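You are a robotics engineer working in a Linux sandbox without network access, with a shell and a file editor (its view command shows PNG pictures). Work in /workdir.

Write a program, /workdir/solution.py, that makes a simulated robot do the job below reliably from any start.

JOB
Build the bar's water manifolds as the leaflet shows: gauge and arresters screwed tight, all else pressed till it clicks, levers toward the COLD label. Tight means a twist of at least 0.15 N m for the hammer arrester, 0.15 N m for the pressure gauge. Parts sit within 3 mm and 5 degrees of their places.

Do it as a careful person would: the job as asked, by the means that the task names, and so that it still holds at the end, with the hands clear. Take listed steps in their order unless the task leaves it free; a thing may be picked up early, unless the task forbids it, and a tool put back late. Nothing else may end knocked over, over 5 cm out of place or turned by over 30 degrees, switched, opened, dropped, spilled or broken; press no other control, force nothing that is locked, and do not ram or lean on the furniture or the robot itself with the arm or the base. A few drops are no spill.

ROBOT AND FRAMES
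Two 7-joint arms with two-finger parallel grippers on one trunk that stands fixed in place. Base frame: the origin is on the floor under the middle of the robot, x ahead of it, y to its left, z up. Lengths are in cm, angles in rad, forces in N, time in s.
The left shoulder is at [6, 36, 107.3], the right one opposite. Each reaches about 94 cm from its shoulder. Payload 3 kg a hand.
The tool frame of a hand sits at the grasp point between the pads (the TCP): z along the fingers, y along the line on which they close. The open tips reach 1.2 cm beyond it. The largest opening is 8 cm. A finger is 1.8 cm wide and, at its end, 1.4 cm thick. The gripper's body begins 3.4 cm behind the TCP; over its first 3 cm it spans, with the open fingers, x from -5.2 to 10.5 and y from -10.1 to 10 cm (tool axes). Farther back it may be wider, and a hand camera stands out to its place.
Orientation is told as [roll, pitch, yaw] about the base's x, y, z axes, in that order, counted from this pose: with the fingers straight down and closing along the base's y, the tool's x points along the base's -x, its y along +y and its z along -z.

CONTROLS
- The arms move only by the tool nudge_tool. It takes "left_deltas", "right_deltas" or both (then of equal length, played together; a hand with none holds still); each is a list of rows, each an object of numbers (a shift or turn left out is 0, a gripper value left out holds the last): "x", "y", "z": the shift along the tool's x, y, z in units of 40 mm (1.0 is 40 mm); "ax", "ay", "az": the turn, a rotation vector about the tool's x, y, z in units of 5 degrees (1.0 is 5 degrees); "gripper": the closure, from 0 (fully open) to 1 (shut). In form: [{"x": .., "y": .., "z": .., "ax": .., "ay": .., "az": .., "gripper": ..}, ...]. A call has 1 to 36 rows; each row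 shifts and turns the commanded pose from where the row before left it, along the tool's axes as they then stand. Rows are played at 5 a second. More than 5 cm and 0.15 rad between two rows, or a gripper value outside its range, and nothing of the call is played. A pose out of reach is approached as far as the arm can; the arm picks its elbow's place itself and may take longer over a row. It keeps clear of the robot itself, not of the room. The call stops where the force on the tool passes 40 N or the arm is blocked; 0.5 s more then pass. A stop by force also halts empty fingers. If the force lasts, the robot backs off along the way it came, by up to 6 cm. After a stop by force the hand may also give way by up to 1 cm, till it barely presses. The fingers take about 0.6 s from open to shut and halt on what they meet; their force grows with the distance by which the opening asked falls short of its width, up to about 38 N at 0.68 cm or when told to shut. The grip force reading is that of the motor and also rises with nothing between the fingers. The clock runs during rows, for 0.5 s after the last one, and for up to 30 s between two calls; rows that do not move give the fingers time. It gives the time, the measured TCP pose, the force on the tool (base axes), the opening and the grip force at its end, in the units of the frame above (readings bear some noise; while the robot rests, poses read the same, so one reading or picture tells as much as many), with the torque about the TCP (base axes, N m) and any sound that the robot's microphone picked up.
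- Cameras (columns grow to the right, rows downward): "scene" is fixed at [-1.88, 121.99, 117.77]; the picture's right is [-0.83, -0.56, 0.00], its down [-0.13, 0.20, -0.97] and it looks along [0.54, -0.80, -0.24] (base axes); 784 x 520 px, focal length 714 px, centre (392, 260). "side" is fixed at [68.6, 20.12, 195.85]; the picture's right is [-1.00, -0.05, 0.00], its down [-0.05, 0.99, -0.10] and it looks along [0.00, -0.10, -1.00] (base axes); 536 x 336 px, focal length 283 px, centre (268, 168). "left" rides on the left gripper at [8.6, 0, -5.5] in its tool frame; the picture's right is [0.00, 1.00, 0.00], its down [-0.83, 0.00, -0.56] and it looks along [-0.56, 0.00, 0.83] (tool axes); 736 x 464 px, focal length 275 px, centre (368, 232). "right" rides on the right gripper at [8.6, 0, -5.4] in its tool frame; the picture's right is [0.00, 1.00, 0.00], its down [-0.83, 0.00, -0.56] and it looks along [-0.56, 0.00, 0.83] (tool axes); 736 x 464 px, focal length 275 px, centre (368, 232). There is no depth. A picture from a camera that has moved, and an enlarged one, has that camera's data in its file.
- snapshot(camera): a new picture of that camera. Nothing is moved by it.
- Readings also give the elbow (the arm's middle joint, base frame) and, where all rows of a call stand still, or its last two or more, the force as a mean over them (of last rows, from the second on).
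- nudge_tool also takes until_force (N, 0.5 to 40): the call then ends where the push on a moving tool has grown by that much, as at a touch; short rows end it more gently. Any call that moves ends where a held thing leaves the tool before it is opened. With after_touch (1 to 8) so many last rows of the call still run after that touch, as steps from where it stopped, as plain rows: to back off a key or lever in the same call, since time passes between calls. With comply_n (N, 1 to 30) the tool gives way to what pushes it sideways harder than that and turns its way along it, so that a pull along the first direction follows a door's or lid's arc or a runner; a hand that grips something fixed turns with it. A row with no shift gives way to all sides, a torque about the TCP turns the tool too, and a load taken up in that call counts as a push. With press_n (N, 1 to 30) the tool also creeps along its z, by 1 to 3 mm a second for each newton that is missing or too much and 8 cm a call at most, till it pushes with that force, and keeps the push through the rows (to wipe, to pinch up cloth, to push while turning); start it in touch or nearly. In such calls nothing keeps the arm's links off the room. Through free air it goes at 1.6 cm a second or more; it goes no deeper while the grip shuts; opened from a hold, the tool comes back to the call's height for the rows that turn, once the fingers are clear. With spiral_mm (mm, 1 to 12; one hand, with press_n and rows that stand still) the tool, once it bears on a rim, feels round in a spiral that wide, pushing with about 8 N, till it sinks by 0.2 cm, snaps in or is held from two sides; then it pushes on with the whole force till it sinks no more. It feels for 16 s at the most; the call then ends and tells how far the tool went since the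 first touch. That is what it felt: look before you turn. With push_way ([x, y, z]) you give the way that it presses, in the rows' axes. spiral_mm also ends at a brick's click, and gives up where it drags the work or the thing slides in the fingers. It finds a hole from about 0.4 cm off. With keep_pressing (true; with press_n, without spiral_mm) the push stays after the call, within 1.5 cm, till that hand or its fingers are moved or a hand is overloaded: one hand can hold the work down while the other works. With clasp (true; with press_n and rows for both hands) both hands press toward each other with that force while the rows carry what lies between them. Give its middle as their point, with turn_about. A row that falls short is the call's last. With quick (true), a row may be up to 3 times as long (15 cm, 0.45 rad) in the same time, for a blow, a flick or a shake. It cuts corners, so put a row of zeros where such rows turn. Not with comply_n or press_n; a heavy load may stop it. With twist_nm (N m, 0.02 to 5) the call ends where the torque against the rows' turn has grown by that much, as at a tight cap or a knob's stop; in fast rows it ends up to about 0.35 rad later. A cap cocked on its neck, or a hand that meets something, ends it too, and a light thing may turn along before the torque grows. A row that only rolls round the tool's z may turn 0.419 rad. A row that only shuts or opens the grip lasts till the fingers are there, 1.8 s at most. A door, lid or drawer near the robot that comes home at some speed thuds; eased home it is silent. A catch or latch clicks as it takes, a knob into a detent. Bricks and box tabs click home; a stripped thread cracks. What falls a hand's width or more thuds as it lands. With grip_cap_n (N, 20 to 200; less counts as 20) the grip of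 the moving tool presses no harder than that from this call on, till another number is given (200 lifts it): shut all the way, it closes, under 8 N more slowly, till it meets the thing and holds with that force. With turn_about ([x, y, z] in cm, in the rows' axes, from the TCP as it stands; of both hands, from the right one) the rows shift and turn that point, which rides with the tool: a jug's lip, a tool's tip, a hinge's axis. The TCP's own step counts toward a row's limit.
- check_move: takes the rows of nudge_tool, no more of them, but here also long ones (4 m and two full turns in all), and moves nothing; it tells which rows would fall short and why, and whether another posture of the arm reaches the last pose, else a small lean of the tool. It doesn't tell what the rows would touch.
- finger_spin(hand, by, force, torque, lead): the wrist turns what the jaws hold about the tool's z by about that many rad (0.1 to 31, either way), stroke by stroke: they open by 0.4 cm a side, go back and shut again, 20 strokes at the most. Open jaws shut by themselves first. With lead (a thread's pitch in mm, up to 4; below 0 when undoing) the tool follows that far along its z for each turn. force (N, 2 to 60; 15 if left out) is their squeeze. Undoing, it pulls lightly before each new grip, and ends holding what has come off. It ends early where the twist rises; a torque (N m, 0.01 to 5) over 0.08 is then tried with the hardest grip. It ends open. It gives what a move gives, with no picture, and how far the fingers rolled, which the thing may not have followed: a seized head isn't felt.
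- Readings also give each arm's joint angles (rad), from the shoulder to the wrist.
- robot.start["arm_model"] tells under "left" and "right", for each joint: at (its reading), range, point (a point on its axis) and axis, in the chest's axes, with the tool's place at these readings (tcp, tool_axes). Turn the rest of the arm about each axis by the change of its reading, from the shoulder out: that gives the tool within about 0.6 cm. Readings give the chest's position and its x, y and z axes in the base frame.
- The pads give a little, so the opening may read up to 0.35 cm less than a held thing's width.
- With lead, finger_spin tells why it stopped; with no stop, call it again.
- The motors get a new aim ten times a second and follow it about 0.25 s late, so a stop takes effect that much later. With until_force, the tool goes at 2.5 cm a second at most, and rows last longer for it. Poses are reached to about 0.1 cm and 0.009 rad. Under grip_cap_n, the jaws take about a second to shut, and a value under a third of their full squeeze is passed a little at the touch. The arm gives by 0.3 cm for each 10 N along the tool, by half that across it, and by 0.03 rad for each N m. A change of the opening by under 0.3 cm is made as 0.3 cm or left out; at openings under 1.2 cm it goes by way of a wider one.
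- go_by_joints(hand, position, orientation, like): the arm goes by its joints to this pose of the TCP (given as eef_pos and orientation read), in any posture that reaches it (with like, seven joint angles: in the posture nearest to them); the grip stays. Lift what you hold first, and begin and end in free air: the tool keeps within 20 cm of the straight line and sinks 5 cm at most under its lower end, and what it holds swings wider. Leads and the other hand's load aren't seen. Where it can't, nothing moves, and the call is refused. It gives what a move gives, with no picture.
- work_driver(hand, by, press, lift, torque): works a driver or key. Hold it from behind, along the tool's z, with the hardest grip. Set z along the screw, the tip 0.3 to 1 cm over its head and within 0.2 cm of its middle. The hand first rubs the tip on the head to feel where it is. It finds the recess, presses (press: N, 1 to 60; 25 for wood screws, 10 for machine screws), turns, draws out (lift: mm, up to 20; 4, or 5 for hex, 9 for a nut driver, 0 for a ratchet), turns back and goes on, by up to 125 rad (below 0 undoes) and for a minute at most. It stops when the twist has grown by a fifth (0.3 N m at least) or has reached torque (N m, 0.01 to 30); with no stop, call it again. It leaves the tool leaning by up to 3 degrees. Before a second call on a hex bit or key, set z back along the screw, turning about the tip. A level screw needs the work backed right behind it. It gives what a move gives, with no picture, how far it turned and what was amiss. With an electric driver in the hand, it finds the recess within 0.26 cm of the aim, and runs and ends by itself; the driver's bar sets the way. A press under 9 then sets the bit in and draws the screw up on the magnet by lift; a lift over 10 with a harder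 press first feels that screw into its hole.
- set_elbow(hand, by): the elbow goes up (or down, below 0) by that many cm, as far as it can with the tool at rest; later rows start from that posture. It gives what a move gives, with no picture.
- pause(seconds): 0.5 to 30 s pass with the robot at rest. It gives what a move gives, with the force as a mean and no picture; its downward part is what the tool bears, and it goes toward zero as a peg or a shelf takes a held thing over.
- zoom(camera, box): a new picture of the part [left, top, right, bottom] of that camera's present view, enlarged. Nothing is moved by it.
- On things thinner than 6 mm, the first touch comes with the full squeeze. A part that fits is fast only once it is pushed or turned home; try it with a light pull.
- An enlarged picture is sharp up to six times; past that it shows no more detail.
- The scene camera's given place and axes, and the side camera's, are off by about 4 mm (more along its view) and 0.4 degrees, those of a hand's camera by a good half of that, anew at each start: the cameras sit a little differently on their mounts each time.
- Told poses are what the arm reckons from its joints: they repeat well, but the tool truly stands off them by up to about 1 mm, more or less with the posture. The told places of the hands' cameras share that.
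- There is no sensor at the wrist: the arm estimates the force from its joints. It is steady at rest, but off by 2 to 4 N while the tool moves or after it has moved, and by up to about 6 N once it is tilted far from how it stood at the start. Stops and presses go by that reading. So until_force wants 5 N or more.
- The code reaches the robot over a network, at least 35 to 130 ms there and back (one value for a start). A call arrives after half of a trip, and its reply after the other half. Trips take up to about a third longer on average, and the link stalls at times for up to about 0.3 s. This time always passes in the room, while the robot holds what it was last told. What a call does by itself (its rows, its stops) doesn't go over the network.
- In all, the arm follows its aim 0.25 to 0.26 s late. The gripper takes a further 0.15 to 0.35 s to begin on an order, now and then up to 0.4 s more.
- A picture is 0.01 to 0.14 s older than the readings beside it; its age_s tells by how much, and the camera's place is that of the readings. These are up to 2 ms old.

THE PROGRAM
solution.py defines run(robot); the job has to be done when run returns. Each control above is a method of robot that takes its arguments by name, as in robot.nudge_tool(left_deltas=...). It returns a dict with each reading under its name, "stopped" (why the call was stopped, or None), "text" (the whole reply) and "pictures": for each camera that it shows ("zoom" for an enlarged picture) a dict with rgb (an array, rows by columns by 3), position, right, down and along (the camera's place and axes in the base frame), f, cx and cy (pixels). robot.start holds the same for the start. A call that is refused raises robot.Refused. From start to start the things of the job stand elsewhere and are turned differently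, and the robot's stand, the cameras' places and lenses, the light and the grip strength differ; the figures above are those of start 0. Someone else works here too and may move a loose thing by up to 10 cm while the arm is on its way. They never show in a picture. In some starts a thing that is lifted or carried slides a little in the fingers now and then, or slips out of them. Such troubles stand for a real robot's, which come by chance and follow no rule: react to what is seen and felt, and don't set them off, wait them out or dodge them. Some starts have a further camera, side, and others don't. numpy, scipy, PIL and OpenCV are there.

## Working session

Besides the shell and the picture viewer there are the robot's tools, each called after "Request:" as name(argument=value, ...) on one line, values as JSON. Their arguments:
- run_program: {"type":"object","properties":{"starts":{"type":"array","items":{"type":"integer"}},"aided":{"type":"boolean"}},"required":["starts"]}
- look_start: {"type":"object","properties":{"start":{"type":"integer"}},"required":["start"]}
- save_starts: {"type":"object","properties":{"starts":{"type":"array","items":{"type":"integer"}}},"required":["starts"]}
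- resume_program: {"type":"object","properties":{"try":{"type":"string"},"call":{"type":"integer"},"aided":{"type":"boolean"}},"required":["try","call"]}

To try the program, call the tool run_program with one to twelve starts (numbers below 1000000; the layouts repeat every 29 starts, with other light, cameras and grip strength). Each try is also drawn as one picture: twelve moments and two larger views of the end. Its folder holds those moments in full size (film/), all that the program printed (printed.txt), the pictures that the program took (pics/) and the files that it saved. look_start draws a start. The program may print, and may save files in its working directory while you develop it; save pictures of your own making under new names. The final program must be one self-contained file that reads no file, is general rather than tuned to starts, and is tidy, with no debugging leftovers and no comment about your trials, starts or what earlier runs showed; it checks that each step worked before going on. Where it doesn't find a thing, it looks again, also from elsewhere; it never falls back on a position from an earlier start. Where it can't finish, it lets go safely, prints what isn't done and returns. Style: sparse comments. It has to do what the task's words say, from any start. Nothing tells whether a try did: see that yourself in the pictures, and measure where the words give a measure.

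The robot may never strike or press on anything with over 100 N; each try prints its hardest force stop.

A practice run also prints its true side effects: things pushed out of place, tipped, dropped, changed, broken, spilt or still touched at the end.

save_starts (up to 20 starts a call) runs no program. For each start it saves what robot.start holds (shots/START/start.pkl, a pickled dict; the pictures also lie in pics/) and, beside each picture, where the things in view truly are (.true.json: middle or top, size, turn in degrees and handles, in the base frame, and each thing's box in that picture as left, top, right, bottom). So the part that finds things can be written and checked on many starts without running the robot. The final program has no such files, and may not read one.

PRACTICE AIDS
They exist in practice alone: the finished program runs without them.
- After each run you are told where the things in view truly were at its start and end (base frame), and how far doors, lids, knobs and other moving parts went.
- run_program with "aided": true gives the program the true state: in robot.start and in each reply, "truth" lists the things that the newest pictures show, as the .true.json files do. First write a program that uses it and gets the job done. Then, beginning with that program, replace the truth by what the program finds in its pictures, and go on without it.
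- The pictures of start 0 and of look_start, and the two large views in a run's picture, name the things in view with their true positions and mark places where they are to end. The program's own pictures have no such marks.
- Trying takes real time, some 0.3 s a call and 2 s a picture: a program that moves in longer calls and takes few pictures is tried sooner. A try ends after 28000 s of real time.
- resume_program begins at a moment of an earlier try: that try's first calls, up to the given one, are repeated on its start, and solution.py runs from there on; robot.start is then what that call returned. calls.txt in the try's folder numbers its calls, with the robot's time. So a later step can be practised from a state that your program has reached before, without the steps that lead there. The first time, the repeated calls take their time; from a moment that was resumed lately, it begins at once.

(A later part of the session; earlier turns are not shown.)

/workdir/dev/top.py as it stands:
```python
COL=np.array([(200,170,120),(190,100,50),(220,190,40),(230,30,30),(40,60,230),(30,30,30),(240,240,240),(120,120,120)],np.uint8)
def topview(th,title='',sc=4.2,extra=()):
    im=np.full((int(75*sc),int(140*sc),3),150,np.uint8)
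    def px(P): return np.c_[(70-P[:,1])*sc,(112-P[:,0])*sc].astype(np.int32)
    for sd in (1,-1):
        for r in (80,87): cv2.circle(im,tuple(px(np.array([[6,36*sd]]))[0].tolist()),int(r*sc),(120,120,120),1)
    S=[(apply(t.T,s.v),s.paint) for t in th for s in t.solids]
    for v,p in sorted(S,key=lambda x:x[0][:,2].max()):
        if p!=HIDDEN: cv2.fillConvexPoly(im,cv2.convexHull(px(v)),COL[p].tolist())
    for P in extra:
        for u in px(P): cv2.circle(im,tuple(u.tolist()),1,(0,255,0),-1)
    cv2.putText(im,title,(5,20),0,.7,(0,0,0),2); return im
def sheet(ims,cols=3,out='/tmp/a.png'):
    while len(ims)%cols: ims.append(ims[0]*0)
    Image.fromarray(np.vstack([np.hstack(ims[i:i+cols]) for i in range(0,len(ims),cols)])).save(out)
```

```bash
cd /workdir; cat src/i_job.py dev/suffix.py dev/build.sh
```

```text
STEPS = ("cold manifold", "hot manifold"), ("arrester", "gauge"), ("cold valve", "hot valve"), ("cold stub", "hot stub")
# How far above its seat each part meets the rim of what takes it, and below what height it has passed the rim.
ENTRY = {"manifold": (0.7, 0.4), "arrester": (1.3, 0.95), "gauge": (1.3, 0.95), "valve": (2.0, 1.5), "stub": (2.1, 1.2)}
PROBES = [0.09 * i ** 0.5 * np.array([1.3 * np.cos(2.4 * i), np.sin(2.4 * i), 0]) for i in range(1, 16)]
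TWIST, PITCH = 0.3, 1.75


class Job(Rig):
    def __init__(self, robot):
        super().__init__(robot)
        self.open, self.shunned, self.reversed = {kind: list(seats) for kind, seats in SEATS.items()}, [], set()

    def parts(self, kinds=SEATS):
        return [t for t in self.things if t.kind in kinds]

    def holds(self, part, things):
        """The ways to take the part; those that failed before come last."""
        options = [m._replace(cost=m.cost + sum(3 * (h is m.hand and near(T, m.grasp, 2, 25)) for h, T in self.shunned))
                   for m in holds(part, self.hands, things)]
        return sorted(options, key=lambda m: m.cost)

    def route(self, part, things, board=None):
        seats = [(board or self.board).T @ seat for seat in self.open[part.kind]]
        return Route(part, seats, self.hands, things, self.area)

    def present_hold(self, hand):
        return [Move(hand, hand.load, hand.pose, hand.held, Grip(inv(hand.held), hand.girth, 0), None, 0)]

    def take(self, move):
        hand, part, before = move.hand, move.part, move.part.T
        height = max(5, 1.5 - Ground(self.things).room(apply(move.grasp, self.outline(hand, 8)), 1.5))
        self.travel(hand, shifted(move.grasp, Z * height))
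        self.observe(hand, part)
        if not near(before, part.T, 1.2, 12):
            raise Trouble(f"the {part.kind} has been moved")
        grasp = part.T @ inv(before) @ move.grasp
        hand.follow([shifted(grasp, Z * (height - 1))] * 4, width=opening(move.grip))
        hand.follow([shifted(grasp, Z * 0.6), grasp], 0.5, until_force=9)
        if hand.stopped and hand.pose[2, 3] > grasp[2, 3] + 0.3:
            raise Trouble(f"the fingers met something beside the {part.kind}")
        hand.grip(0)
        if abs(hand.width - move.grip.width) > 0.45:
            raise Trouble(f"the fingers did not close on the {part.kind} as they should")
        self.things.remove(part)
        hand.load, hand.held, hand.girth = part, move.held, hand.width

    def release(self, hand, height=4):
        hand.grip(min(8, hand.width + 1.5))
        if hand.load:
            self.unload(hand)
        hand.rise(height)

    def hover(self, hand, goal, height, focus=None):
        """Brings the load above its goal (which rides with the thing in focus) and gives that goal as now seen."""
        for _ in range(4):
            self.travel(hand, shifted(goal @ inv(hand.held), Z * height))
            held, before = hand.held, [t.T for t in self.things]
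            base = focus.T if focus else np.eye(4)
            self.observe(hand, focus)
            goal = (focus.T if focus else np.eye(4)) @ inv(base) @ goal
            changed = not near(held, hand.held, 0.6, 6) or not all(near(T, t.T, 1, 5) for T, t in zip(before, self.things))
            if changed and not moves(self.present_hold(hand), goal, 0, Ground(self.things)):
                raise Trouble(f"the {hand.load.kind} can't go there as things now stand")
            above = shifted(goal @ inv(hand.held), Z * height)
            if near(hand.pose, above, 0.5, 2.5):
                return goal
        raise Trouble(f"the {hand.load.kind} does not come to rest above its place")

    def lower(self, hand, goal, start, force):
        """Lowers the load from start cm above the goal till it bears; gives how far above the goal it stands."""
        T = goal @ inv(hand.held)
        above = shifted(T, Z * max(start, hand.pose[2, 3] - T[2, 3] - 0.5))
        if hand.follow([above] + [shifted(T, Z * start)] * 2, 0.5, until_force=10):
            self.check_load(hand)
            hand.follow([shifted(T, -Z * 0.5)], 0.18, until_force=force)
        self.check_load(hand)
        return self.height(hand, goal)

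    def height(self, hand, goal):
        return (hand.pose @ hand.held)[2, 3] - goal[2, 3]

    def set_down(self, hand, goal):
        part = hand.load
        goal = self.hover(hand, goal, 3)
        if self.lower(hand, goal, 0.6, 5) > 0.7:
            raise Trouble(f"something is in the way under the {part.kind}")
        self.release(hand)
        part.T = shifted(goal, (part.T[:3, 3] - goal[:3, 3]) * (1, 1, 0))

    def enter(self, hand, goal):
        """Gets the load past the rim of its seat."""
        rim, inside = ENTRY[hand.load.family]
        for attempt in range(3):
            goal = self.hover(hand, goal, rim + 1.5, self.board)
            touch = self.lower(hand, goal, rim + 0.5, 6)
            if inside < touch < rim + 0.5 and not attempt and hand.load.family != "stub":
                hand.hold_still(3, press_n=9, spiral_mm=4, push_way=(-hand.pose[2, :3]).tolist())
                self.check_load(hand)
            elif inside < touch < rim + 0.5:
                for probe in PROBES:
                    hand.rise(0.5)
                    if self.lower(hand, shifted(goal, hand.pose[:3, :3] @ probe), touch + 0.4, 6) < inside:
                        break
            if self.height(hand, goal) < inside:
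                return goal
            hand.rise(2.5)
        raise Trouble(f"the {hand.load.kind} does not enter its seat")

    def press_on_top(self, hand, goal):
        """Lets go of the load in its seat, presses it with the shut fingertips, and takes hold of it again."""
        grasp, height = hand.pose, np.clip(self.height(hand, goal), 0, 1)
        top = np.r_[grasp[:2, 3], apply(goal, hand.load.cloud)[:, 2].max()]
        on_top = pose(top - 1.2 * grasp[:3, 2], grasp[:3, :3])
        hand.grip(hand.girth + 1.5)
        hand.follow([shifted(grasp, Z * (on_top[2, 3] - grasp[2, 3] + 2)), shifted(on_top, Z * 2)], 1.0)
        hand.grip(0)
        hand.follow([shifted(on_top, -Z * 2)], 0.2)
        hand.follow([shifted(on_top, Z * 2)], 1.0)
        if "snap" not in hand.heard:
            grasp = shifted(goal @ inv(hand.held), Z * height)
            hand.grip(hand.girth + 1.5)
            hand.follow([shifted(grasp, Z * (on_top[2, 3] - grasp[2, 3] + 2)), grasp], 0.5, until_force=9)
            hand.grip(0)
            self.check_load(hand)

    def press(self, hand, goal):
        """Presses the load home, harder and harder, till it clicks; or else takes it off again."""
        part = hand.load
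        may_be_reversed = part.kind in FLIPS and self.height(hand, goal) < 0.35
        for force in 16, 22, 28:
            if "snap" not in hand.heard:
                hand.hold_still(5, press_n=force, push_way=(-hand.pose[2, :3]).tolist())
                self.check_load(hand)
        if "snap" not in hand.heard and (part in self.reversed or not may_be_reversed):
            self.press_on_top(hand, goal)
        if "snap" in hand.heard:
            return
        if may_be_reversed:
            hand.rise(5, 0.7)
            hand.held = hand.held @ FLIPS[part.kind]
            self.reversed.add(part)
            raise Trouble(f"the {part.kind} has to go the other way round")
        if hand.follow([shifted(hand.aim, Z * 4)], 0.3, until_force=14):
            raise Trouble(f"the {part.kind} did not click")
        print(f"the {part.kind} did not click, but it holds fast")
        self.press_on_top(hand, goal)

    def screw(self, hand, goal):
        part = hand.load
        for _ in range(3):
            hand.call("finger_spin", by=31, force=25, torque=TWIST, lead=PITCH)
            if hand.stopped:
                break
        if "twist" not in (hand.stopped or ""):
            raise Trouble(f"the {part.kind} did not get tight")

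    def fit(self, hand, goal):
        part, hand.heard = hand.load, ""
        goal = self.enter(hand, goal)
        (self.screw if part.family in ("arrester", "gauge") else self.press)(hand, goal)
        self.release(hand)
        self.things.remove(part)
        seats = self.open[part.kind]
        self.board.add(part, seats.pop(np.argmin([gap(self.board.T @ seat, goal)[0] for seat in seats])))

    def deliver(self, move):
        if move.goal[2, 3] > BENCH + 1.5 and any(gap(self.board.T @ s, move.goal)[0] < 1 for s in self.open[move.part.kind]):
            self.fit(move.hand, move.goal)
        else:
            self.set_down(move.hand, move.goal)

    def perform(self, move):
        try:
            self.take(move)
            move.hand.rise(3.5, 1.0)
            self.check_load(move.hand)
            self.deliver(move)
        except Trouble:
            self.shunned.append((move.hand, move.grasp))
            raise

    def free_hands(self):
        """Puts down what a hand still holds, and lifts the hands clear."""
        for hand in self.hands:
            if hand.load is self.board or (not hand.load and hand.width < 7.5):
                self.release(hand)
            for _ in range(3):
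                try:
                    if hand.load:
                        part = hand.load.at(hand.pose @ hand.held)
                        for move in self.route(part, self.things).aside(self.present_hold(hand)):
                            self.set_down(hand, move.goal)
                except Trouble as trouble:
                    print(trouble)
            if hand.load:
                self.let_go(hand)

    def let_go(self, hand):
        """Lowers the load as it hangs onto the nearest free bench."""
        part, ground = hand.load, Ground(self.things)
        T = hand.pose @ hand.held
        rest = pose(-Z * (apply(T, part.cloud)[:, 2].min() - T[2, 3]), T[:3, :3])
        goals, costs = spots(part, [rest], ground, self.area, lambda cells: 0.02 * np.abs(distances(hand, cells) - 55))
        for move in moves(self.present_hold(hand), pose(Z * 1.5) @ goals, costs, ground)[:1]:
            self.travel(hand, move.goal @ inv(hand.held))
        hand.follow([shifted(hand.aim, Z * (BENCH - hand.pose[2, 3]))], 0.4, until_force=6)
        self.release(hand)
        self.lost.add(part)

    def built(self, kind, shift):
        """The board as it will stand, shifted, when the turn of this kind of part has come."""
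        board = self.board.at(shifted(self.board.T, shift))
        last = next(i for i, step in enumerate(STEPS) if kind in step)
        for other in sum(STEPS[:last + 1], ()):
            for seat in self.open[other] if other != kind else ():
                board.add(Thing(other), seat)
        return board

    def make_room(self, shift):
        """The next move that takes a part away from where the board will cover it or hem it in."""
        fixed = [self.leaflet, self.rack]
        sweep = [Thing("board", shifted(self.board.T, s * shift)) for s in np.linspace(0, 1, 5)] * bool(shift.any())
        space = clearances(sweep)
        for part in self.parts(sum(STEPS[:3], ())):
            later = [self.built(part.kind, shift)] + sweep
            covered = sweep and space[Ground.index(apply(part.T, part.probes))].min() < 1.2
            if covered or not any(m.cost < 3 for m in holds(part, self.hands, fixed + later)):
                others = self.others(part)
                for move in self.route(part, others + later, later[0]).aside(self.holds(part, others)):
                    return move

    def drag(self, shift):
        others = self.others(self.board)
        options = [m._replace(cost=m.cost - 0.1 * (m.grasp[:3, 3] - self.board.T[:3, 3]) @ unit(shift))
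                   for m in self.holds(self.board, others)]
        for move in moves(sorted(options, key=lambda m: m.cost), shifted(self.board.T, shift), 0, Ground(others))[:1]:
            self.take(move)
            move.hand.follow([shifted(move.hand.aim, shift)], 0.9)
            self.release(move.hand, 7)
            self.observe(move.hand, self.board)
            return
        raise Trouble("no hand can draw the board nearer")

    def unblock(self, parts):
        """A move that takes away another part that keeps the hands from one of these."""
        fixed = [t for t in self.things if t not in self.parts()]
        for part in parts:
            for hold in self.holds(part, fixed)[:1]:
                hand = apply(hold.grasp, [(0, 0, 0), (0, 0, -22)])
                space = [Thing("board", flat(x, y, BENCH, a)) for x, y, _ in hand for a in SPINS[:12:3]]
                for other in sorted(self.parts(), key=lambda t: np.linalg.norm(t.middle() - part.middle()))[1:]:
                    ground, others = Ground([other]), self.others(other)
                    if rate(hold.hand, hold.grasp[None], opening(hold.grip), ground, ground)[0] == np.inf:
                        for move in self.route(other, others + space).aside(self.holds(other, others)):
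                            return move

    def choose(self, kinds):
        parts = [p for p in self.parts(kinds) if self.open[p.kind]]
        plans = [(self.route(p, self.others(p)), self.holds(p, self.others(p))) for p in parts]
        found = [m for route, options in plans for m in route.direct(options) if m.cost < 4]
        for route, options in sorted(plans, key=lambda p: p[1][0].cost if p[1] else np.inf):
            if not any(m.cost < 5 for m in found):
                found += route.best(options)
        for route, options in plans:
            found = found or route.roomy(options)[0]
        return min(found, key=lambda m: m.cost) if found else self.unblock(parts)

    def advance(self, step):
        """Does the next thing that the step needs."""
        self.seek()
        move, shift = None, np.zeros(3)
        if step is STEPS[1]:
            shift = berth(self.board, self.rack, self.hands, [self.leaflet, self.rack], self.parts(), self.area)
        if step in STEPS[:2]:
            move = self.make_room(shift)
        if not move and shift.any():
            return self.drag(shift)
        move = move or self.choose(step)
        if not move:
            raise Stuck("no way to go on with " + " or ".join(step))
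        self.perform(move)

    def build(self):
        self.survey()
        for step in STEPS:
            troubles = 0
            for _ in range(70):
                if not any(self.open[kind] for kind in step):
                    break
                try:
                    self.advance(step)
                except Trouble as trouble:
                    print(trouble)
                    troubles += 7 if isinstance(trouble, Stuck) else 1
                    if troubles > 20:
                        return
                    self.free_hands()
            else:
                return


def run(robot):
    job = Job(robot)
    try:
        job.build()
        job.free_hands()
        for hand in job.hands:
            job.move(hand, hand.parking)
    except (Trouble, robot.Refused) as trouble:
        print(trouble)
    missing = [f"{len(seats)} x {kind}" for kind, seats in job.open.items() if seats]
    print("Not fitted: " + ", ".join(missing) if missing else "Both manifolds are built.")


import os, pickle, time, traceback
np.set_printoptions(precision=2, suppress=True, linewidth=200)
_log = open('log.txt', 'w', buffering=1)
_S = {'n': 0, 'clock': 0, 'truth': None, 'pics': 0}
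_print = print
def L(*a): _print('%4d %6.1f' % (_S['n'], _S['clock']), *a, file=_log)
def print(*a):
    L('!!', *a); _S['prints'] = _S.get('prints', 0) + 1
    if _S['prints'] < 14 or 'Not fit' in str(a): _print('%d:' % _S['n'], *a)
def _eul(T): return Rotation.from_matrix(T[:3, :3]).as_euler('xyz', degrees=True)
class _Proxy:
    def __init__(s, r): s._r = r; s.start = r.start; s.Refused = r.Refused
    def __getattr__(s, name):
        def f(**k):
            r = getattr(s._r, name)(**k); _S['n'] += 1; _S['clock'] = r.get('clock', _S['clock'])
            if 'truth' in r: _S['truth'] = r['truth']
            if name == 'snapshot': _S['pics'] += 1; L('    pic', _S['pics'], k['camera']); return r
            h = k.get('hand') or ('left' if 'left_deltas' in k else 'right')
            o = {a: (np.round(b, 2).tolist() if a == 'push_way' else b) for a, b in k.items() if 'deltas' not in a and a != 'hand'}
            rows = k.get(h + '_deltas', [])
            L('     ', name[:6], h[0], len(rows), o or '', r[h + '_eef_pos'], 'F', r[h + '_force'], 'w', r[h + '_width'],
              'q', np.array(r[h + '_joint angles']) if len(rows) > 8 else '', 'HEARD ' + str(r['heard']) if 'heard' in r else '',
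              {a: r[a] for a in r if a.startswith(('fingers', 'strokes', 'the '))} or '', 'STOP ' + r['stopped'][:150] if r['stopped'] else '')
            return r
        return f
def _wrap(cls, name, before=None, after=None):
    old = getattr(cls, name)
    def f(self, *a, **k):
        c = before(self, *a, **k) if before else None
        r = old(self, *a, **k)
        if after: after(self, r, c, *a, **k)
        return r
    setattr(cls, name, f)
def _lean(T): return np.arccos(np.clip(-T[2, 2], -1, 1)) / DEG
def _state(self, step):
    done = {k: [i for i, s in enumerate(SEATS[k]) if not any(s is o for o in v)] for k, v in self.open.items()}
    pickle.dump(dict(things=[(t.kind, t.T, t in self.lost) for t in self.things], done=done, area=np.packbits(self.area),
                     hands=[(h.mount, h.camera, h.shoulder) for h in self.hands]), open('state_%d.pkl' % _S['n'], 'wb'))
    L('ADVANCE', step[0], 'cpu %.0f' % time.process_time())
_wrap(Job, 'advance', _state)
_wrap(Job, 'perform', lambda s, m: L('MOVE', m.hand.name, m.part.kind, m.part.middle(), '->', m.goal[:3, 3], 'lean %.0f>%.0f skew %.0f cost %.1f' % (
    _lean(m.grasp), _lean(m.goal @ inv(m.held)), m.grip.skew / DEG, m.cost)))
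_wrap(Job, 'press_on_top', lambda *a: L('   ON TOP'))
_wrap(Job, 'drag', lambda s, v: L('DRAG', v))
_wrap(Job, 'lower', None, lambda s, r, c, *a: L('   lower: height %.2f' % r))
_wrap(Job, 'enter', None, lambda s, r, c, h, g: L('   entered: height %.2f' % s.height(h, r), 'off', (h.pose @ h.held)[:2, 3] - r[:2, 3]))
_wrap(Job, 'press', None, lambda s, r, c, h, g: L('   pressed', 'snap' in h.heard, 'height %.2f' % s.height(h, g)))
_wrap(Job, 'screw', None, lambda s, r, c, h, g: L('   screwed height %.2f' % s.height(h, g)))
_settle = settle
def settle(*a, **k):
    r = _settle(*a, **k); _S.setdefault('scores', []).append(round(float(r[1]), 2)); return r
_fit = fit
def fit(*a, **k):
    r = _fit(*a, **k); _S.setdefault('fits', []).append('%.2fx%d' % r[1:]); return r
def _b(s, *a): _S['scores'] = []
def _lb(s, t, *a): _b(s); return t.T
_wrap(Rig, 'locate', _lb, lambda s, r, c, t, *a: L('   locate', t.kind, _S['scores'], 'LOST' if t in s.lost else '', t.middle(), 'moved', t.T[:3, 3] - c[:3, 3], '%.1f' % (gap(c, t.T)[1] / DEG), _tr(t)))
def _tr(t):
    if not _S['truth']: return ''
    T = _S['truth']['things'] if isinstance(_S['truth'], dict) else _S['truth']
    c = apply(t.T, (surface(t.kind)[0].min(0) + surface(t.kind)[0].max(0)) / 2)
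    o = [x for x in T if t.family in x['name'].split()[-1] and 'centre' in x]
    if not o: return 'TRUE none'
    x = min(o, key=lambda x: np.linalg.norm(c - x['centre']))
    return 'TRUE %s tilt %s/%.0f' % (np.array(x['centre']) - c, x.get('tilt'), np.arccos(np.clip(t.T[2, 2], -1, 1)) / DEG)
def _mb(s, h, v):
    _S['fits'] = []; _S.setdefault('meas', []).append(dict(pic=_S['pics'], n=_S['n'], kind=h.load.kind, pose=h.pose, held=h.held, width=h.width, mount=h.mount,
        things=[(t.kind, t.T) for t in s.things], truth=_S['truth']))
    pickle.dump(_S['meas'], open('meas.pkl', 'wb')); return h.held
def _ma(s, r, c, h, v):
    D = h.held @ inv(c); L('   in hand', ' '.join(_S['fits']), D[:3, 3], rotvec(D[:3, :3]) / DEG, _tr(h.load.at(h.pose @ h.held)))
_wrap(Rig, 'measure', _mb, _ma)
_wrap(Rig, 'find', _b, lambda s, r, c, k, *a: L('   find', k, _S['scores'], [t.middle().round(1).tolist() for t in s.things if t.kind == k]))
def _sa(s, r, c):
    pickle.dump(([(t.kind, t.T) for t in s.things], [h.mount for h in s.hands]), open('found.pkl', 'wb'))
    L('mounts', [(h.mount[:3, 3], rotvec(h.mount[:3, :3]) / DEG) for h in s.hands])
    if os.path.exists('/workdir/dev/survey_only'): raise Trouble('survey only')
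_wrap(Rig, 'survey', None, _sa)
_run = run
def run(robot):
    t0 = time.time(); p = _Proxy(robot)
    if 'arm_model' not in robot.start or robot.start.get('clock', 0) > 1:
        f = open('/workdir/dev/resume.txt').read().strip(); st = pickle.load(open(f, 'rb')); _S['n'] = int(f.split('_')[-1][:-4])
        s0 = pickle.load(open('/workdir/shots/0/start.pkl', 'rb'))
        p.start = {**s0, **robot.start, 'pictures': s0['pictures']}
        def survey(self):
            for h, (m, c, sh) in zip(self.hands, st['hands']): h.mount, h.camera, h.shoulder = m, c, sh
            self.things = [Thing(k, T) for k, T, _ in st['things']]
            self.lost = {t for t, x in zip(self.things, st['things']) if x[2]}
            self.leaflet, self.board, self.rack = (next(t for t in self.things if t.kind == k) for k in ('leaflet', 'board', 'rack'))
            self.area = np.unpackbits(st['area'])[:Ground.SHAPE[0] * Ground.SHAPE[1]].reshape(Ground.SHAPE) > 0
            for k, idx in st['done'].items():
                for i in idx: self.board.add(Thing(k), SEATS[k][i])
                self.open[k] = [s for i, s in enumerate(SEATS[k]) if i not in idx]
        Job.survey = survey
    try:
        _run(p)
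        if 'truth' in robot.start:
            T = {}
            for c in [c for c in ('scene', 'side') if c in robot.start['pictures']]:
                t = robot.snapshot(camera=c)['truth']
                for x in (t['things'] if isinstance(t, dict) else t): T[x['name'], tuple(x['centre'])] = x
            pickle.dump(list(T.values()), open('end.pkl', 'wb'))
    except Exception: L(traceback.format_exc()); _print(traceback.format_exc()[-600:])
    _print('calls', _S['n'], 'clock %.0f real %.0f cpu %.0f' % (_S['clock'], time.time() - t0, time.process_time()))
#!/bin/bash
cd /workdir
python - "$1" <<'PY'
import glob,sys
s='\n\n'.join(open(f).read() for f in sorted(glob.glob('src/*.py')))
if sys.argv[1]!='final': s+=open('dev/suffix.py').read()
open('solution.py','w').write(s); compile(s,'solution.py','exec')
print(len(s.split('\n')),'lines')
PY
```

```bash
cd /workdir; cat src/c_fit.py src/e_find.py dev/t_sim.py dev/why.py
```

```text
WOOD, COPPER, BRASS, RED, BLUE, BLACK, WHITE, DARK, HIDDEN = range(9)
# log(R/G), log(G/B) and log brightness of each paint
TINT = np.array([[0.22, 0.32, 0], [0.7, 0.7, 0], [0.27, 1.05, 0], [1.35, 0.15, 0], [-0.55, -0.8, 0],
                 [0.1, 0.1, -1.5], [0.04, 0.08, 0.7], [0.4, 0.3, -1.3], [0, 0, 0]])


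def likeness(tint):
    """How much each pixel looks like each paint, judged against the bench's wood, and whether it looks like that."""
    some = tint[::6, ::6].reshape(-1, 3)
    wood = some[(np.abs(some - (0.2, 0.33, 5.2)) < (0.15, 0.18, 0.7)).all(1)]
    a, b, light = np.moveaxis(tint - np.median(np.vstack([wood, [(0.2, 0.33, 5.2)] * 50]), 0).astype(np.float32), 2, 0)
    rules = ([a + 0.3 * light - 0.22, b - 0.3 * a, 0.3 + a - b], [b - a - 0.27],
             [a + 0.3 * light - 0.38, 0.3 * a - b], [-0.48 - b], [-0.12 - 0.3 * light, -0.06 - b, b + 0.48, 0.25 - a],
             [0.5 + 0.4 * light, -0.1 - b, b + 0.48, 0.03 - a])
    like = [np.clip(128 + 1500 * np.min(rule, 0), 0, 255).astype(np.uint8) for rule in rules]
    return np.array([255 - np.max(like, 0), *like]), np.abs(a) + 0.3 * np.abs(light) + 0.3 * np.abs(b) < 0.22


class View:
    """A picture with its camera's pose (x right, y down, z along) and the solids that hide parts of it."""

    def __init__(self, picture, mount=np.eye(4), hiders=()):
        axes = Rotation.from_matrix(np.c_[picture["right"], picture["down"], picture["along"]])
        self.told = pose(picture["position"], axes.as_matrix())
        self.T, self.f, self.hiders = self.told @ mount, picture["f"], list(hiders)
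        self.c = np.array([picture["cx"], picture["cy"]]) - 0.5
        self.rgb = cv2.GaussianBlur(np.asarray(picture["rgb"], np.float32), (0, 0), 0.7)
        self.size = np.array(self.rgb.shape[1::-1])
        log = np.log(self.rgb + 10)
        self.tint = np.dstack([log[..., 0] - log[..., 1], log[..., 1] - log[..., 2], log.max(2)])
        self.like, self.wood = likeness(self.tint)

    def project(self, P, T=None):
        T = self.T if T is None else T
        Q = (P - T[:3, 3]) @ T[:3, :3]
        depth = np.maximum(Q[..., 2], 1e-3)
        return self.c + self.f * Q[..., :2] / depth[..., None], depth

    def rays(self, uv):
        return unit(np.c_[(uv - self.c) / self.f, np.ones(len(uv))]) @ self.T[:3, :3].T

    def inside(self, uv, margin=0):
        return ((uv >= margin) & (uv < self.size - 1 - margin)).all(-1)


def sample(image, uv):
    uv = np.asarray(uv, np.float32)
    return cv2.remap(image, uv[..., 0], uv[..., 1], cv2.INTER_LINEAR, borderMode=cv2.BORDER_REPLICATE)


def cast(scene, origin, rays):
    """Distance and paint of the first solid on each ray; scene is a list of (solids, pose)."""
    depth, paint = np.full(len(rays), np.inf), np.full(len(rays), WOOD)
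    for solids, T in scene:
        o, local = (origin - T[:3, 3]) @ T[:3, :3], rays @ T[:3, :3]
        for solid in solids:
            t = solid.hit(o, local)
            closer = t < depth
            depth[closer], paint[closer] = t[closer], solid.paint
    return depth, paint


def outline(solids, T, view, others=(), spacing=5.0):
    """Points on the visible borders between paints: (point, normal in the picture, paint behind, paint ahead)."""
    eye, ends = apply(inv(T), view.T[:3, 3]), []
    for s in solids:
        if s.paint != HIDDEN:
            front = s.n @ eye > s.d
            a, b = front[s.edges[:, 2]], front[s.edges[:, 3]]
            ends.append(s.v[s.edges[(a != b) | (s.sharp & a & b), :2]])
    ends = np.vstack(ends)
    uv, depth = view.project(apply(T, ends))
    length = np.linalg.norm(uv[:, 1] - uv[:, 0], axis=1) * (depth.min(1) > 1)
    total = np.r_[0, np.cumsum(np.minimum(length, 2500))]
    at = np.arange(spacing / 2, total[-1], spacing)
    i = np.searchsorted(total, at, "right") - 1
    s = ((at - total[i]) / (total[i + 1] - total[i]))[:, None]
    P = ends[i, 0] * (1 - s) + ends[i, 1] * s
    normal = unit(uv[i, 1] - uv[i, 0])[:, ::-1] * [1, -1]
    px, depth = view.project(apply(T, P))
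    keep = view.inside(px, 4)
    P, normal, px, depth = P[keep], normal[keep], px[keep], depth[keep]
    step = normal * np.maximum(0.6, 0.03 * view.f / depth)[:, None]
    scene = [(solids, T), *others, *view.hiders]
    reach, paint = cast(scene, view.T[:3, 3], view.rays(np.vstack([px - step, px + step])))
    reach, paint = reach.reshape(2, -1), paint.reshape(2, -1)
    own = np.linalg.norm(apply(T, P) - view.T[:3, 3], axis=1)
    keep = (paint[0] != paint[1]) & (paint.max(0) != HIDDEN) & (np.abs(reach.min(0) - own) < 0.9)
    return P[keep], normal[keep], paint[0, keep], paint[1, keep]


def match(solids, T, view, reach, others=()):
    """Seeks each outline point's border in the picture, up to reach cm away."""
    P, normal, behind, ahead = outline(solids, T, view, others)
    if not len(P):
        return P, normal, np.zeros((0, 2)), np.zeros(0), np.zeros(0)
    px, depth = view.project(apply(T, P))
    span = int(np.clip(reach * view.f / np.median(depth), 2, 80))
    k = int(np.clip(0.06 * view.f / np.median(depth), 2, 4))
    t = np.arange(-span - k - 1, span + k + 2)
    line = px[:, None] + t[:, None] * normal[:, None]
    change = TINT[behind] - TINT[ahead]
    change[:, :2] *= np.where(change[:, 2:] == 0, 1, 1.5)
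    profile = np.einsum("ntc,nc->nt", sample(view.tint, line), change) / (change ** 2).sum(1)[:, None]
    kernel = np.r_[np.ones(k), 0, -np.ones(k)] / k
    drop = ndimage.correlate1d(profile, kernel, axis=1, mode="nearest")
    score = np.where(np.abs(t) <= span, np.minimum(drop, 0.6 + 0.2 * drop) * (1 - 0.35 * (t / span) ** 2), -9)
    best, n = score.argmax(1), np.arange(len(P))
    strength = np.clip((drop[n, best] - 0.1) / 0.3, 0, 1)
    strength *= drop[n, best] >= np.maximum(drop[n, best - 1], drop[n, best + 1]) - 0.02
    rgb = sample(view.rgb, line)
    contrast = unit(rgb[n, best - 2] - rgb[n, best + 2] + 1e-3)
    around = best[:, None] + np.arange(-2, 3)
    slope = np.einsum("ntc,nc->nt", rgb[n[:, None], around - 1] - rgb[n[:, None], around + 1], contrast)
    slope = np.maximum(slope - 0.4 * slope.max(1, keepdims=True), 0) + 1e-6
    offset = (slope * t[around]).sum(1) / slope.sum(1)
    return P, normal, px + offset[:, None] * normal, strength, 0.02 + 0.3 * depth / view.f


def misfit(found, T, view, camera=None):
    """How far (cm) each matched border lies off the model's."""
    P, normal, target = found[:3]
    px, depth = view.project(apply(T, P), camera)
    return ((px - target) * normal).sum(1) * depth / view.f


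def solve(residual, weight, x, sigma, scale, rounds=4):
    """Robust least squares with a Gaussian prior (sigma) about zero."""
    for _ in range(rounds):
        r = residual(x)
        J = np.array([(residual(x + d) - r) / 1e-4 for d in np.eye(len(x)) * 1e-4]).T
        w = weight / (1 + (r / scale) ** 2) ** 2
        x = x - np.linalg.solve(J.T @ (w[:, None] * J) + np.diag(sigma ** -2.0), J.T @ (w * r) + x / sigma ** 2)
    return x


def weights(found):
    return np.concatenate([f[3] * min(1, 60 / (len(f[3]) + 1)) / f[4] ** 2 for f in found])


def fit(solids, T0, views, sigma, reach=0.8, others=(), move=nudged):
    """Fits a pose to the pictures. Gives the pose, the share of the outline found there, and its point count."""
    x, sigma = np.zeros(len(sigma)), np.array(sigma, float)
    for r in [r for r in (2.0, 1.2, 0.8, 0.5) if r <= reach] + [0.3, 0.15, 0.15]:
        found = [match(solids, move(T0, x), v, r, others) for v in views]
        w = weights(found)
        if len(w) < 8:
            return T0, 0.0, 0

        def residual(x):
            T = move(T0, x)
            return np.concatenate([misfit(f, T, v) for f, v in zip(found, views)])

        x = solve(residual, w, x, sigma, r * 0.6)
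    strength, error = (np.concatenate([f[i] for f in found]) for i in (3, 4))
    return move(T0, x), float(np.mean(np.minimum(1, 2 * strength) * (np.abs(residual(x)) < 3 * error))), len(w)
def scan(solids, T, pitch, ways):
    """The points and paints that parallel rays meet on the solids from each of these ways."""
    points, paints = [], []
    for way in unit(np.array(ways, float)):
        frame = rot(unit(np.cross(Z, way + (1e-6, 0, 0))) * np.arccos(way[2]))
        corners = apply(T, np.vstack([s.v for s in solids])) @ frame
        lo, hi = corners.min(0), corners.max(0)
        ticks = [np.linspace(a + 0.02, b - 0.02, int((b - a) / pitch) + 2) for a, b in zip(lo[:2], hi[:2])]
        eye = frame @ ((lo + hi) / 2 + 3000 * Z)
        rays = unit(np.stack(np.meshgrid(*ticks, hi[2]), -1).reshape(-1, 3) @ frame.T - eye)
        depth, paint = cast([(solids, T)], eye, rays)
        points.append(eye + rays[depth < np.inf] * depth[depth < np.inf, None])
        paints.append(paint[depth < np.inf])
    return np.vstack(points), np.concatenate(paints)


def choose(points, paints, most, first=COPPER):
    order = np.random.default_rng(0).permutation(len(points))
    chosen = np.concatenate([order[paints[order] == p][:most] for p in range(first, DARK)])
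    return points[chosen], paints[chosen]


@lru_cache
def surface(kind):
    points, paints = scan(SOLIDS[kind], np.eye(4), 0.25, [X, -X, Y, -Y, Z, -Z])
    return points, choose(points, paints, 90)[0]


class Thing:
    def __init__(self, kind, T=np.eye(4)):
        self.kind, self.family, self.solids, self.T = kind, kind.split()[-1], SOLIDS[kind], T
        self.cloud, self.probes = surface(kind)

    def at(self, T):
        other = copy(self)
        other.T = T
        return other

    def add(self, part, seat):
        self.solids = self.solids + [Solid(s.rings, s.paint, seat) for s in part.solids]
        self.cloud = np.vstack([self.cloud, apply(seat, part.cloud)])
        self.probes = np.vstack([self.probes, apply(seat, part.probes[::3])])

    def middle(self):
        return apply(self.T, self.cloud.mean(0))


def scene_of(things):
    return [(t.solids, t.T) for t in things]


def on_bench(T, x):
    return nudged(T, np.array([x[0], x[1], 0, 0, 0, x[2]]))


class Evidence:
    """For level grids above the bench: how much the pictures agree that each cell bears a paint."""

    def __init__(self, views, lo, hi, cell):
        self.lo, self.cell, self.views, self.levels = np.array(lo), cell, views, {}
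        self.shape = np.ceil((hi - self.lo) / cell).astype(int)
        self.open = [np.ones(v.size[::-1], np.uint8) for v in views]
        for view, mask in zip(views, self.open):
            for solids, T in view.hiders:
                for s in solids:
                    cv2.fillConvexPoly(mask, cv2.convexHull(view.project(apply(T, s.v))[0].astype(np.int32)), 0)

    def blend(self, images, z):
        cells = np.moveaxis(np.indices(self.shape), 0, 2) * self.cell + self.lo
        cells, total, count = np.dstack([cells, np.full(self.shape, z)]).astype(np.float32), 0.012, 0.1
        for view, mask, image in zip(self.views, self.open, images):
            uv, depth = view.project(cells)
            weight = sample(mask, uv) * view.inside(uv) * np.clip(depth, 0, 1) * (30 / np.maximum(depth, 30)) ** 2
            total, count = total + weight * sample(image, uv) / 255, count + weight
        return (total / count).astype(np.float32)

    def layer(self, paint, z):
        if (paint, z) not in self.levels:
            self.levels[paint, z] = self.blend([view.like[paint] for view in self.views], z)
        return self.levels[paint, z]

    def bare_bench(self):
        wood = self.blend([view.wood * np.uint8(255) for view in self.views], BENCH) > 0.55
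        return np.argwhere(ndimage.binary_opening(wood, np.ones((12, 12)))) * self.cell + self.lo

    def poses(self, thing, rest):
        """The likeliest (score, pose) of a thing that rests this way."""
        if thing.kind == "leaflet":
            points, paints = scan(thing.solids, rest, self.cell, [Z])
            low = points[:, 2] < BENCH + 3
            points, paints = choose(points[low], paints[low], 200, WOOD)
        else:
            ways = [Z] + [2 * Z + d for d in (X, -X, Y, -Y)]
            points, paints = choose(*scan(thing.solids, rest, self.cell, ways), 32)
        middle = np.r_[(points.min(0) + points.max(0))[:2] / 2, 0]
        points = points - middle
        radius = np.linalg.norm(points[:, :2], axis=1).max()
        pad, (rows, columns) = int(radius / self.cell) + 2, self.shape
        keys = list(zip(paints, np.round((points[:, 2] - 0.2) / self.cell) * self.cell))
        layers = {key: np.pad(self.layer(*key), pad) for key in set(keys)}
        yaws = np.linspace(0, 2 * np.pi, int(np.clip(4 * radius / self.cell, 4, 150)), endpoint=False)
        yaws = yaws[np.cos(yaws) > 0.6] if thing.kind == "leaflet" else yaws
        best, best_yaw = np.zeros(self.shape, np.float32), np.zeros(self.shape)
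        for yaw in yaws:
            sums = {paint: np.zeros_like(best) for paint in set(paints)}
            for key, (i, j, _) in zip(keys, np.round(points @ rot(Z * yaw).T / self.cell).astype(int) + pad):
                sums[key[0]] += layers[key][i:i + rows, j:j + columns]
            score = np.prod([total / np.sum(paints == paint) + 0.05 for paint, total in sums.items()], 0)
            best_yaw[score > best] = yaw
            best = np.maximum(best, score)
        best = best ** (1 / len(sums))
        peaks = np.argwhere((best == ndimage.maximum_filter(best, 7)) & (best > 0.22))
        peaks = sorted(map(tuple, peaks), key=lambda p: -best[p])[:16]
        return [(best[p], flat(*self.lo + np.array(p) * self.cell, 0, best_yaw[p]) @ pose(-middle) @ rest) for p in peaks]


def agreement(thing, views, others):
    """How well the pictures show the thing's paints where it should be seen, and how much of it is in view."""
    points = apply(thing.T, thing.probes)
    total, count = np.zeros(8), np.zeros(8)
    for view in views:
        uv = view.project(points)[0]
        uv = uv[view.inside(uv)]
        if len(uv):
            rays, eye = view.rays(uv), view.T[:3, 3]
            depth, paint = cast(scene_of([thing]), eye, rays)
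            shown = (depth < cast(scene_of(others) + view.hiders, eye, rays)[0]) & (paint < DARK) & (paint > WOOD)
            u, v = np.round(uv[shown]).astype(int).T
            weight = np.minimum(1, 30 / depth[shown]) ** 2
            total += np.bincount(paint[shown], weight * view.like[paint[shown], v, u] / 255, 8)
            count += np.bincount(paint[shown], weight, 8)
    weight = np.minimum(count, 30)
    return weight @ (total / (count + 1e-9)) / (weight.sum() + 1e-9), count.sum() / len(points)


def lever_turn(valve, views, others):
    """How far a valve has to be turned about its axis for the lever to be where the pictures show it."""
    angles, paint = wrap(np.arange(36) * 10 * DEG), valve.solids[-1].paint
    lever = np.array(list(product((-0.3, 0, 0.3), (1.95, 2.35), np.linspace(-1.5, 1.5, 9))))
    points = apply_each(np.array([valve.T @ turn(Z * a) for a in angles]), lever)
    scene, gain = [(valve.solids[:-2], valve.T), *scene_of(others)], 0
    for view in views:
        uv, rays = view.project(points)[0], (points - view.T[:3, 3]).reshape(-1, 3)
        depth, behind = cast(scene + view.hiders, view.T[:3, 3], unit(rays))
        shown = ((np.linalg.norm(rays, axis=1) < depth) & (behind != paint)).reshape(36, -1) & view.inside(uv)
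        gain = gain + np.mean(shown * (sample(view.like[paint], uv) / 255 - 0.4), 1) / len(views)
    gain = ndimage.gaussian_filter1d(gain, 1, mode="wrap")
    return angles[gain.argmax()] if gain.max() > gain[0] + 0.12 else 0


def overlaps(thing, others):
    for other in others:
        points = apply(inv(other.T) @ thing.T, thing.probes)
        if np.mean(np.any([(points @ s.n.T < s.d + 0.2).all(1) for s in other.solids], 0)) > 0.15:
            return True
    return False


def settle(thing, views, others, reach=0.8, sigma=(1, 1, 0.2), move=on_bench):
    """The thing shifted to where the pictures show it, and a score that is over 1 where it clearly stands."""
    T, quality, _ = fit(thing.solids, thing.T, views, sigma, reach, scene_of(others), move)
    likely, seen = agreement(thing.at(T), views, others)
    return thing.at(T), (likely + quality / 2) * (seen > 0.12)


def search(thing, evidence, others, rests, count=1):
    """Up to count things like this one that the pictures show clear of the others, each with its score."""
    guesses = sorted((g for rest in rests for g in evidence.poses(thing, rest)), key=lambda g: -g[0])
    guesses = (thing.at(T) for _, T in guesses if not overlaps(thing.at(T), others))
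    found = [settle(guess, evidence.views, others) for guess in islice(guesses, count + 3)
             if agreement(guess, evidence.views, others)[0] > 0.25]
    kept = []
    for guess, score in sorted(found, key=lambda f: -f[1]):
        if not overlaps(guess, [t for t, _ in kept]):
            kept.append((guess, score))
    return kept[:count]


def calibrate(views, things):
    """Fits both cameras' true seats (views: a list for each) along with the places of the things that they show."""
    every = [(k, v) for k, own in enumerate(views) for v in own]
    start, x = [t.T for t in things], np.zeros(12 + 3 * len(things))
    sigma = np.r_[np.tile([0.2, 0.2, 0.3, 0.005, 0.005, 0.005], 2), np.tile([1, 1, 0.1], len(things))]

    def unpack(x):
        return [nudged(np.eye(4), m) for m in x[:12].reshape(2, 6)], [on_bench(T, d) for T, d in zip(start, x[12:].reshape(-1, 3))]

    def residual(x):
        mounts, poses = unpack(x)
        cameras = {v: v.told @ mounts[k] for k, v in every}
        return np.concatenate([misfit(f, poses[i], v, cameras[v]) for i, v, f in found])

    for reach in 0.7, 0.35, 0.2:
        found = [(i, v, match(t.solids, t.T, v, reach, scene_of(things[:i] + things[i + 1:])))
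                 for i, t in enumerate(things) for _, v in every]
        found = [f for f in found if len(f[2][0]) > 15]
        x = solve(residual, weights([f for _, _, f in found]), x, sigma, reach * 0.5, 3)
        mounts, poses = unpack(x)
        for k, v in every:
            v.T = v.told @ mounts[k]
        for thing, T in zip(things, poses):
            thing.T = T
    return mounts
exec(open('/workdir/dev/t_plan.py').read().split("if __name__")[0])
class SimJob(Job):
    def __init__(s,k):
        s.hands=[FH('left'),FH('right')]; s.lost=set(); s.things=world(k); s.leaflet,s.board=s.things[:2]; s.rack=[t for t in s.things if t.kind=='rack'][0]
        s.area=np.unpackbits(np.load(f'/workdir/dev/area{k}.npy'))[:460*740].reshape(Ground.SHAPE)>0; s.open={kind:list(v) for kind,v in SEATS.items()}; s.shunned=[]; s.log=[]
        for h in s.hands: h.load=None; h.width=8
    def survey(s): pass
    def perform(s,m):
        p=m.part; g=m.goal@inv(m.held)
        seats=s.open[p.kind]; d=[gap(s.board.T@x,m.goal)[0] for x in seats]
        tag='%s%s%s %.0f>%.0f'%(m.hand.name[0],':'+p.kind[0]+p.family[0],('~%.0f'%(m.grip.skew/DEG) if m.grip.skew else '')+('=' if m.grip.width>6 else '')+('/' if abs(m.grasp[2,1])>.1 and m.grasp[2,3]<77.5 else ''),np.arccos(-m.grasp[2,2])/DEG,np.arccos(-g[2,2])/DEG)
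        if min(d)<1 and m.goal[2,3]>75.5:
            s.things.remove(p); s.board.add(p,seats.pop(int(np.argmin(d)))); tag+=' FIT'
        else: p.T=m.goal; tag+=' up' if m.goal[2,2]>.9 else ' lay'
        if m.cost>2.5 or 'FIT' not in tag or '0>0' not in tag: s.log.append(tag+' %.1f'%m.cost)
        s.n+=1
    def drag(s,shift): s.board.T=shifted(s.board.T,shift); s.log.append('DRAG %s'%shift[:2])
def print(*a,_p=print,**k):
    if 'no way' not in str(a): _p(*a,**k)
np.seterr(invalid='ignore')
for k in map(int,sys.argv[1:]):
    j=SimJob(k); j.n=0; t=time.time(); j.build()
    print(k,'moves',j.n,'%.0fs'%(time.time()-t),{a:len(b) for a,b in j.open.items() if b} or 'DONE','|',', '.join(j.log),flush=True)
import sys
_a=sys.argv[1:]; sys.argv=sys.argv[:1]
exec(open('/workdir/dev/t_sim.py').read()); exec(open('/workdir/dev/top.py').read())
class Stop(Exception): pass
def why(j,part,n=6):
    things=j.others(part); bare,ground=Ground(things),Ground(things+[part]); rows=[]
    for poses, some in (variants(part), grips(part)), (variants(part)[:1], far_grips(part.family)):
        for T,g in product(poses,some):
            G=nudged(T@g.tool,np.r_[0,0,0,Z*g.skew])
            if not sensible(T@g.tool): continue
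            for h in j.hands:
                c,q,b=postures(G[None],h.shoulder,h.side)
                if c[0]<np.inf:
                    r=[bare.room(apply(G,finger_points([opening(g)])[0]),.25)-.1,ground.room(apply(G,BODY),.75)-.45,ground.arm_room(b)[0]-.5]
                    rows.append((min(r),h.name[0],'lean %.0f roll %.0f skew %.0f w %.1f strain %.1f'%(np.arccos(-G[2,2])/DEG,np.arcsin(G[2,1])/DEG,g.skew/DEG,g.width,c[0]),G[:3,3].round(1),np.round(r,1)))
    print(' ',part.kind,part.middle(),'dist',[round(float(distances(h,part.middle())),1) for h in j.hands],'reachable grips',len(rows))
    for r in sorted(rows,key=lambda r:-r[0])[:n]: print('    ',*r[1:])
def load_state(f):
    st=pickle.load(open(f,'rb')); j=SimJob(0); j.n=0
    j.things=[Thing(k,T) for k,T,_ in st['things']]
    j.leaflet,j.board,j.rack=(next(t for t in j.things if t.kind==k) for k in ('leaflet','board','rack'))
    j.area=np.unpackbits(st['area'])[:Ground.SHAPE[0]*Ground.SHAPE[1]].reshape(Ground.SHAPE)>0
    for k,idx in st['done'].items():
        for i in idx: j.board.add(Thing(k),SEATS[k][i])
        j.open[k]=[s for i,s in enumerate(SEATS[k]) if i not in idx]
    return j
if __name__=='__main__':
  ims=[]
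  for s in _a:
    j=SimJob(int(s)) if s.isdigit() else load_state(s); j.n=0
    def ub(parts,old=j.unblock):
        m=old(parts)
        if m: return m
        print(s,j.log)
        for p in parts: why(j,p)
        raise Stop
    j.unblock=ub
    try: j.build()
    except Stop: pass
    ims.append(topview(j.things,s[-20:]))
  sheet(ims,3)
```

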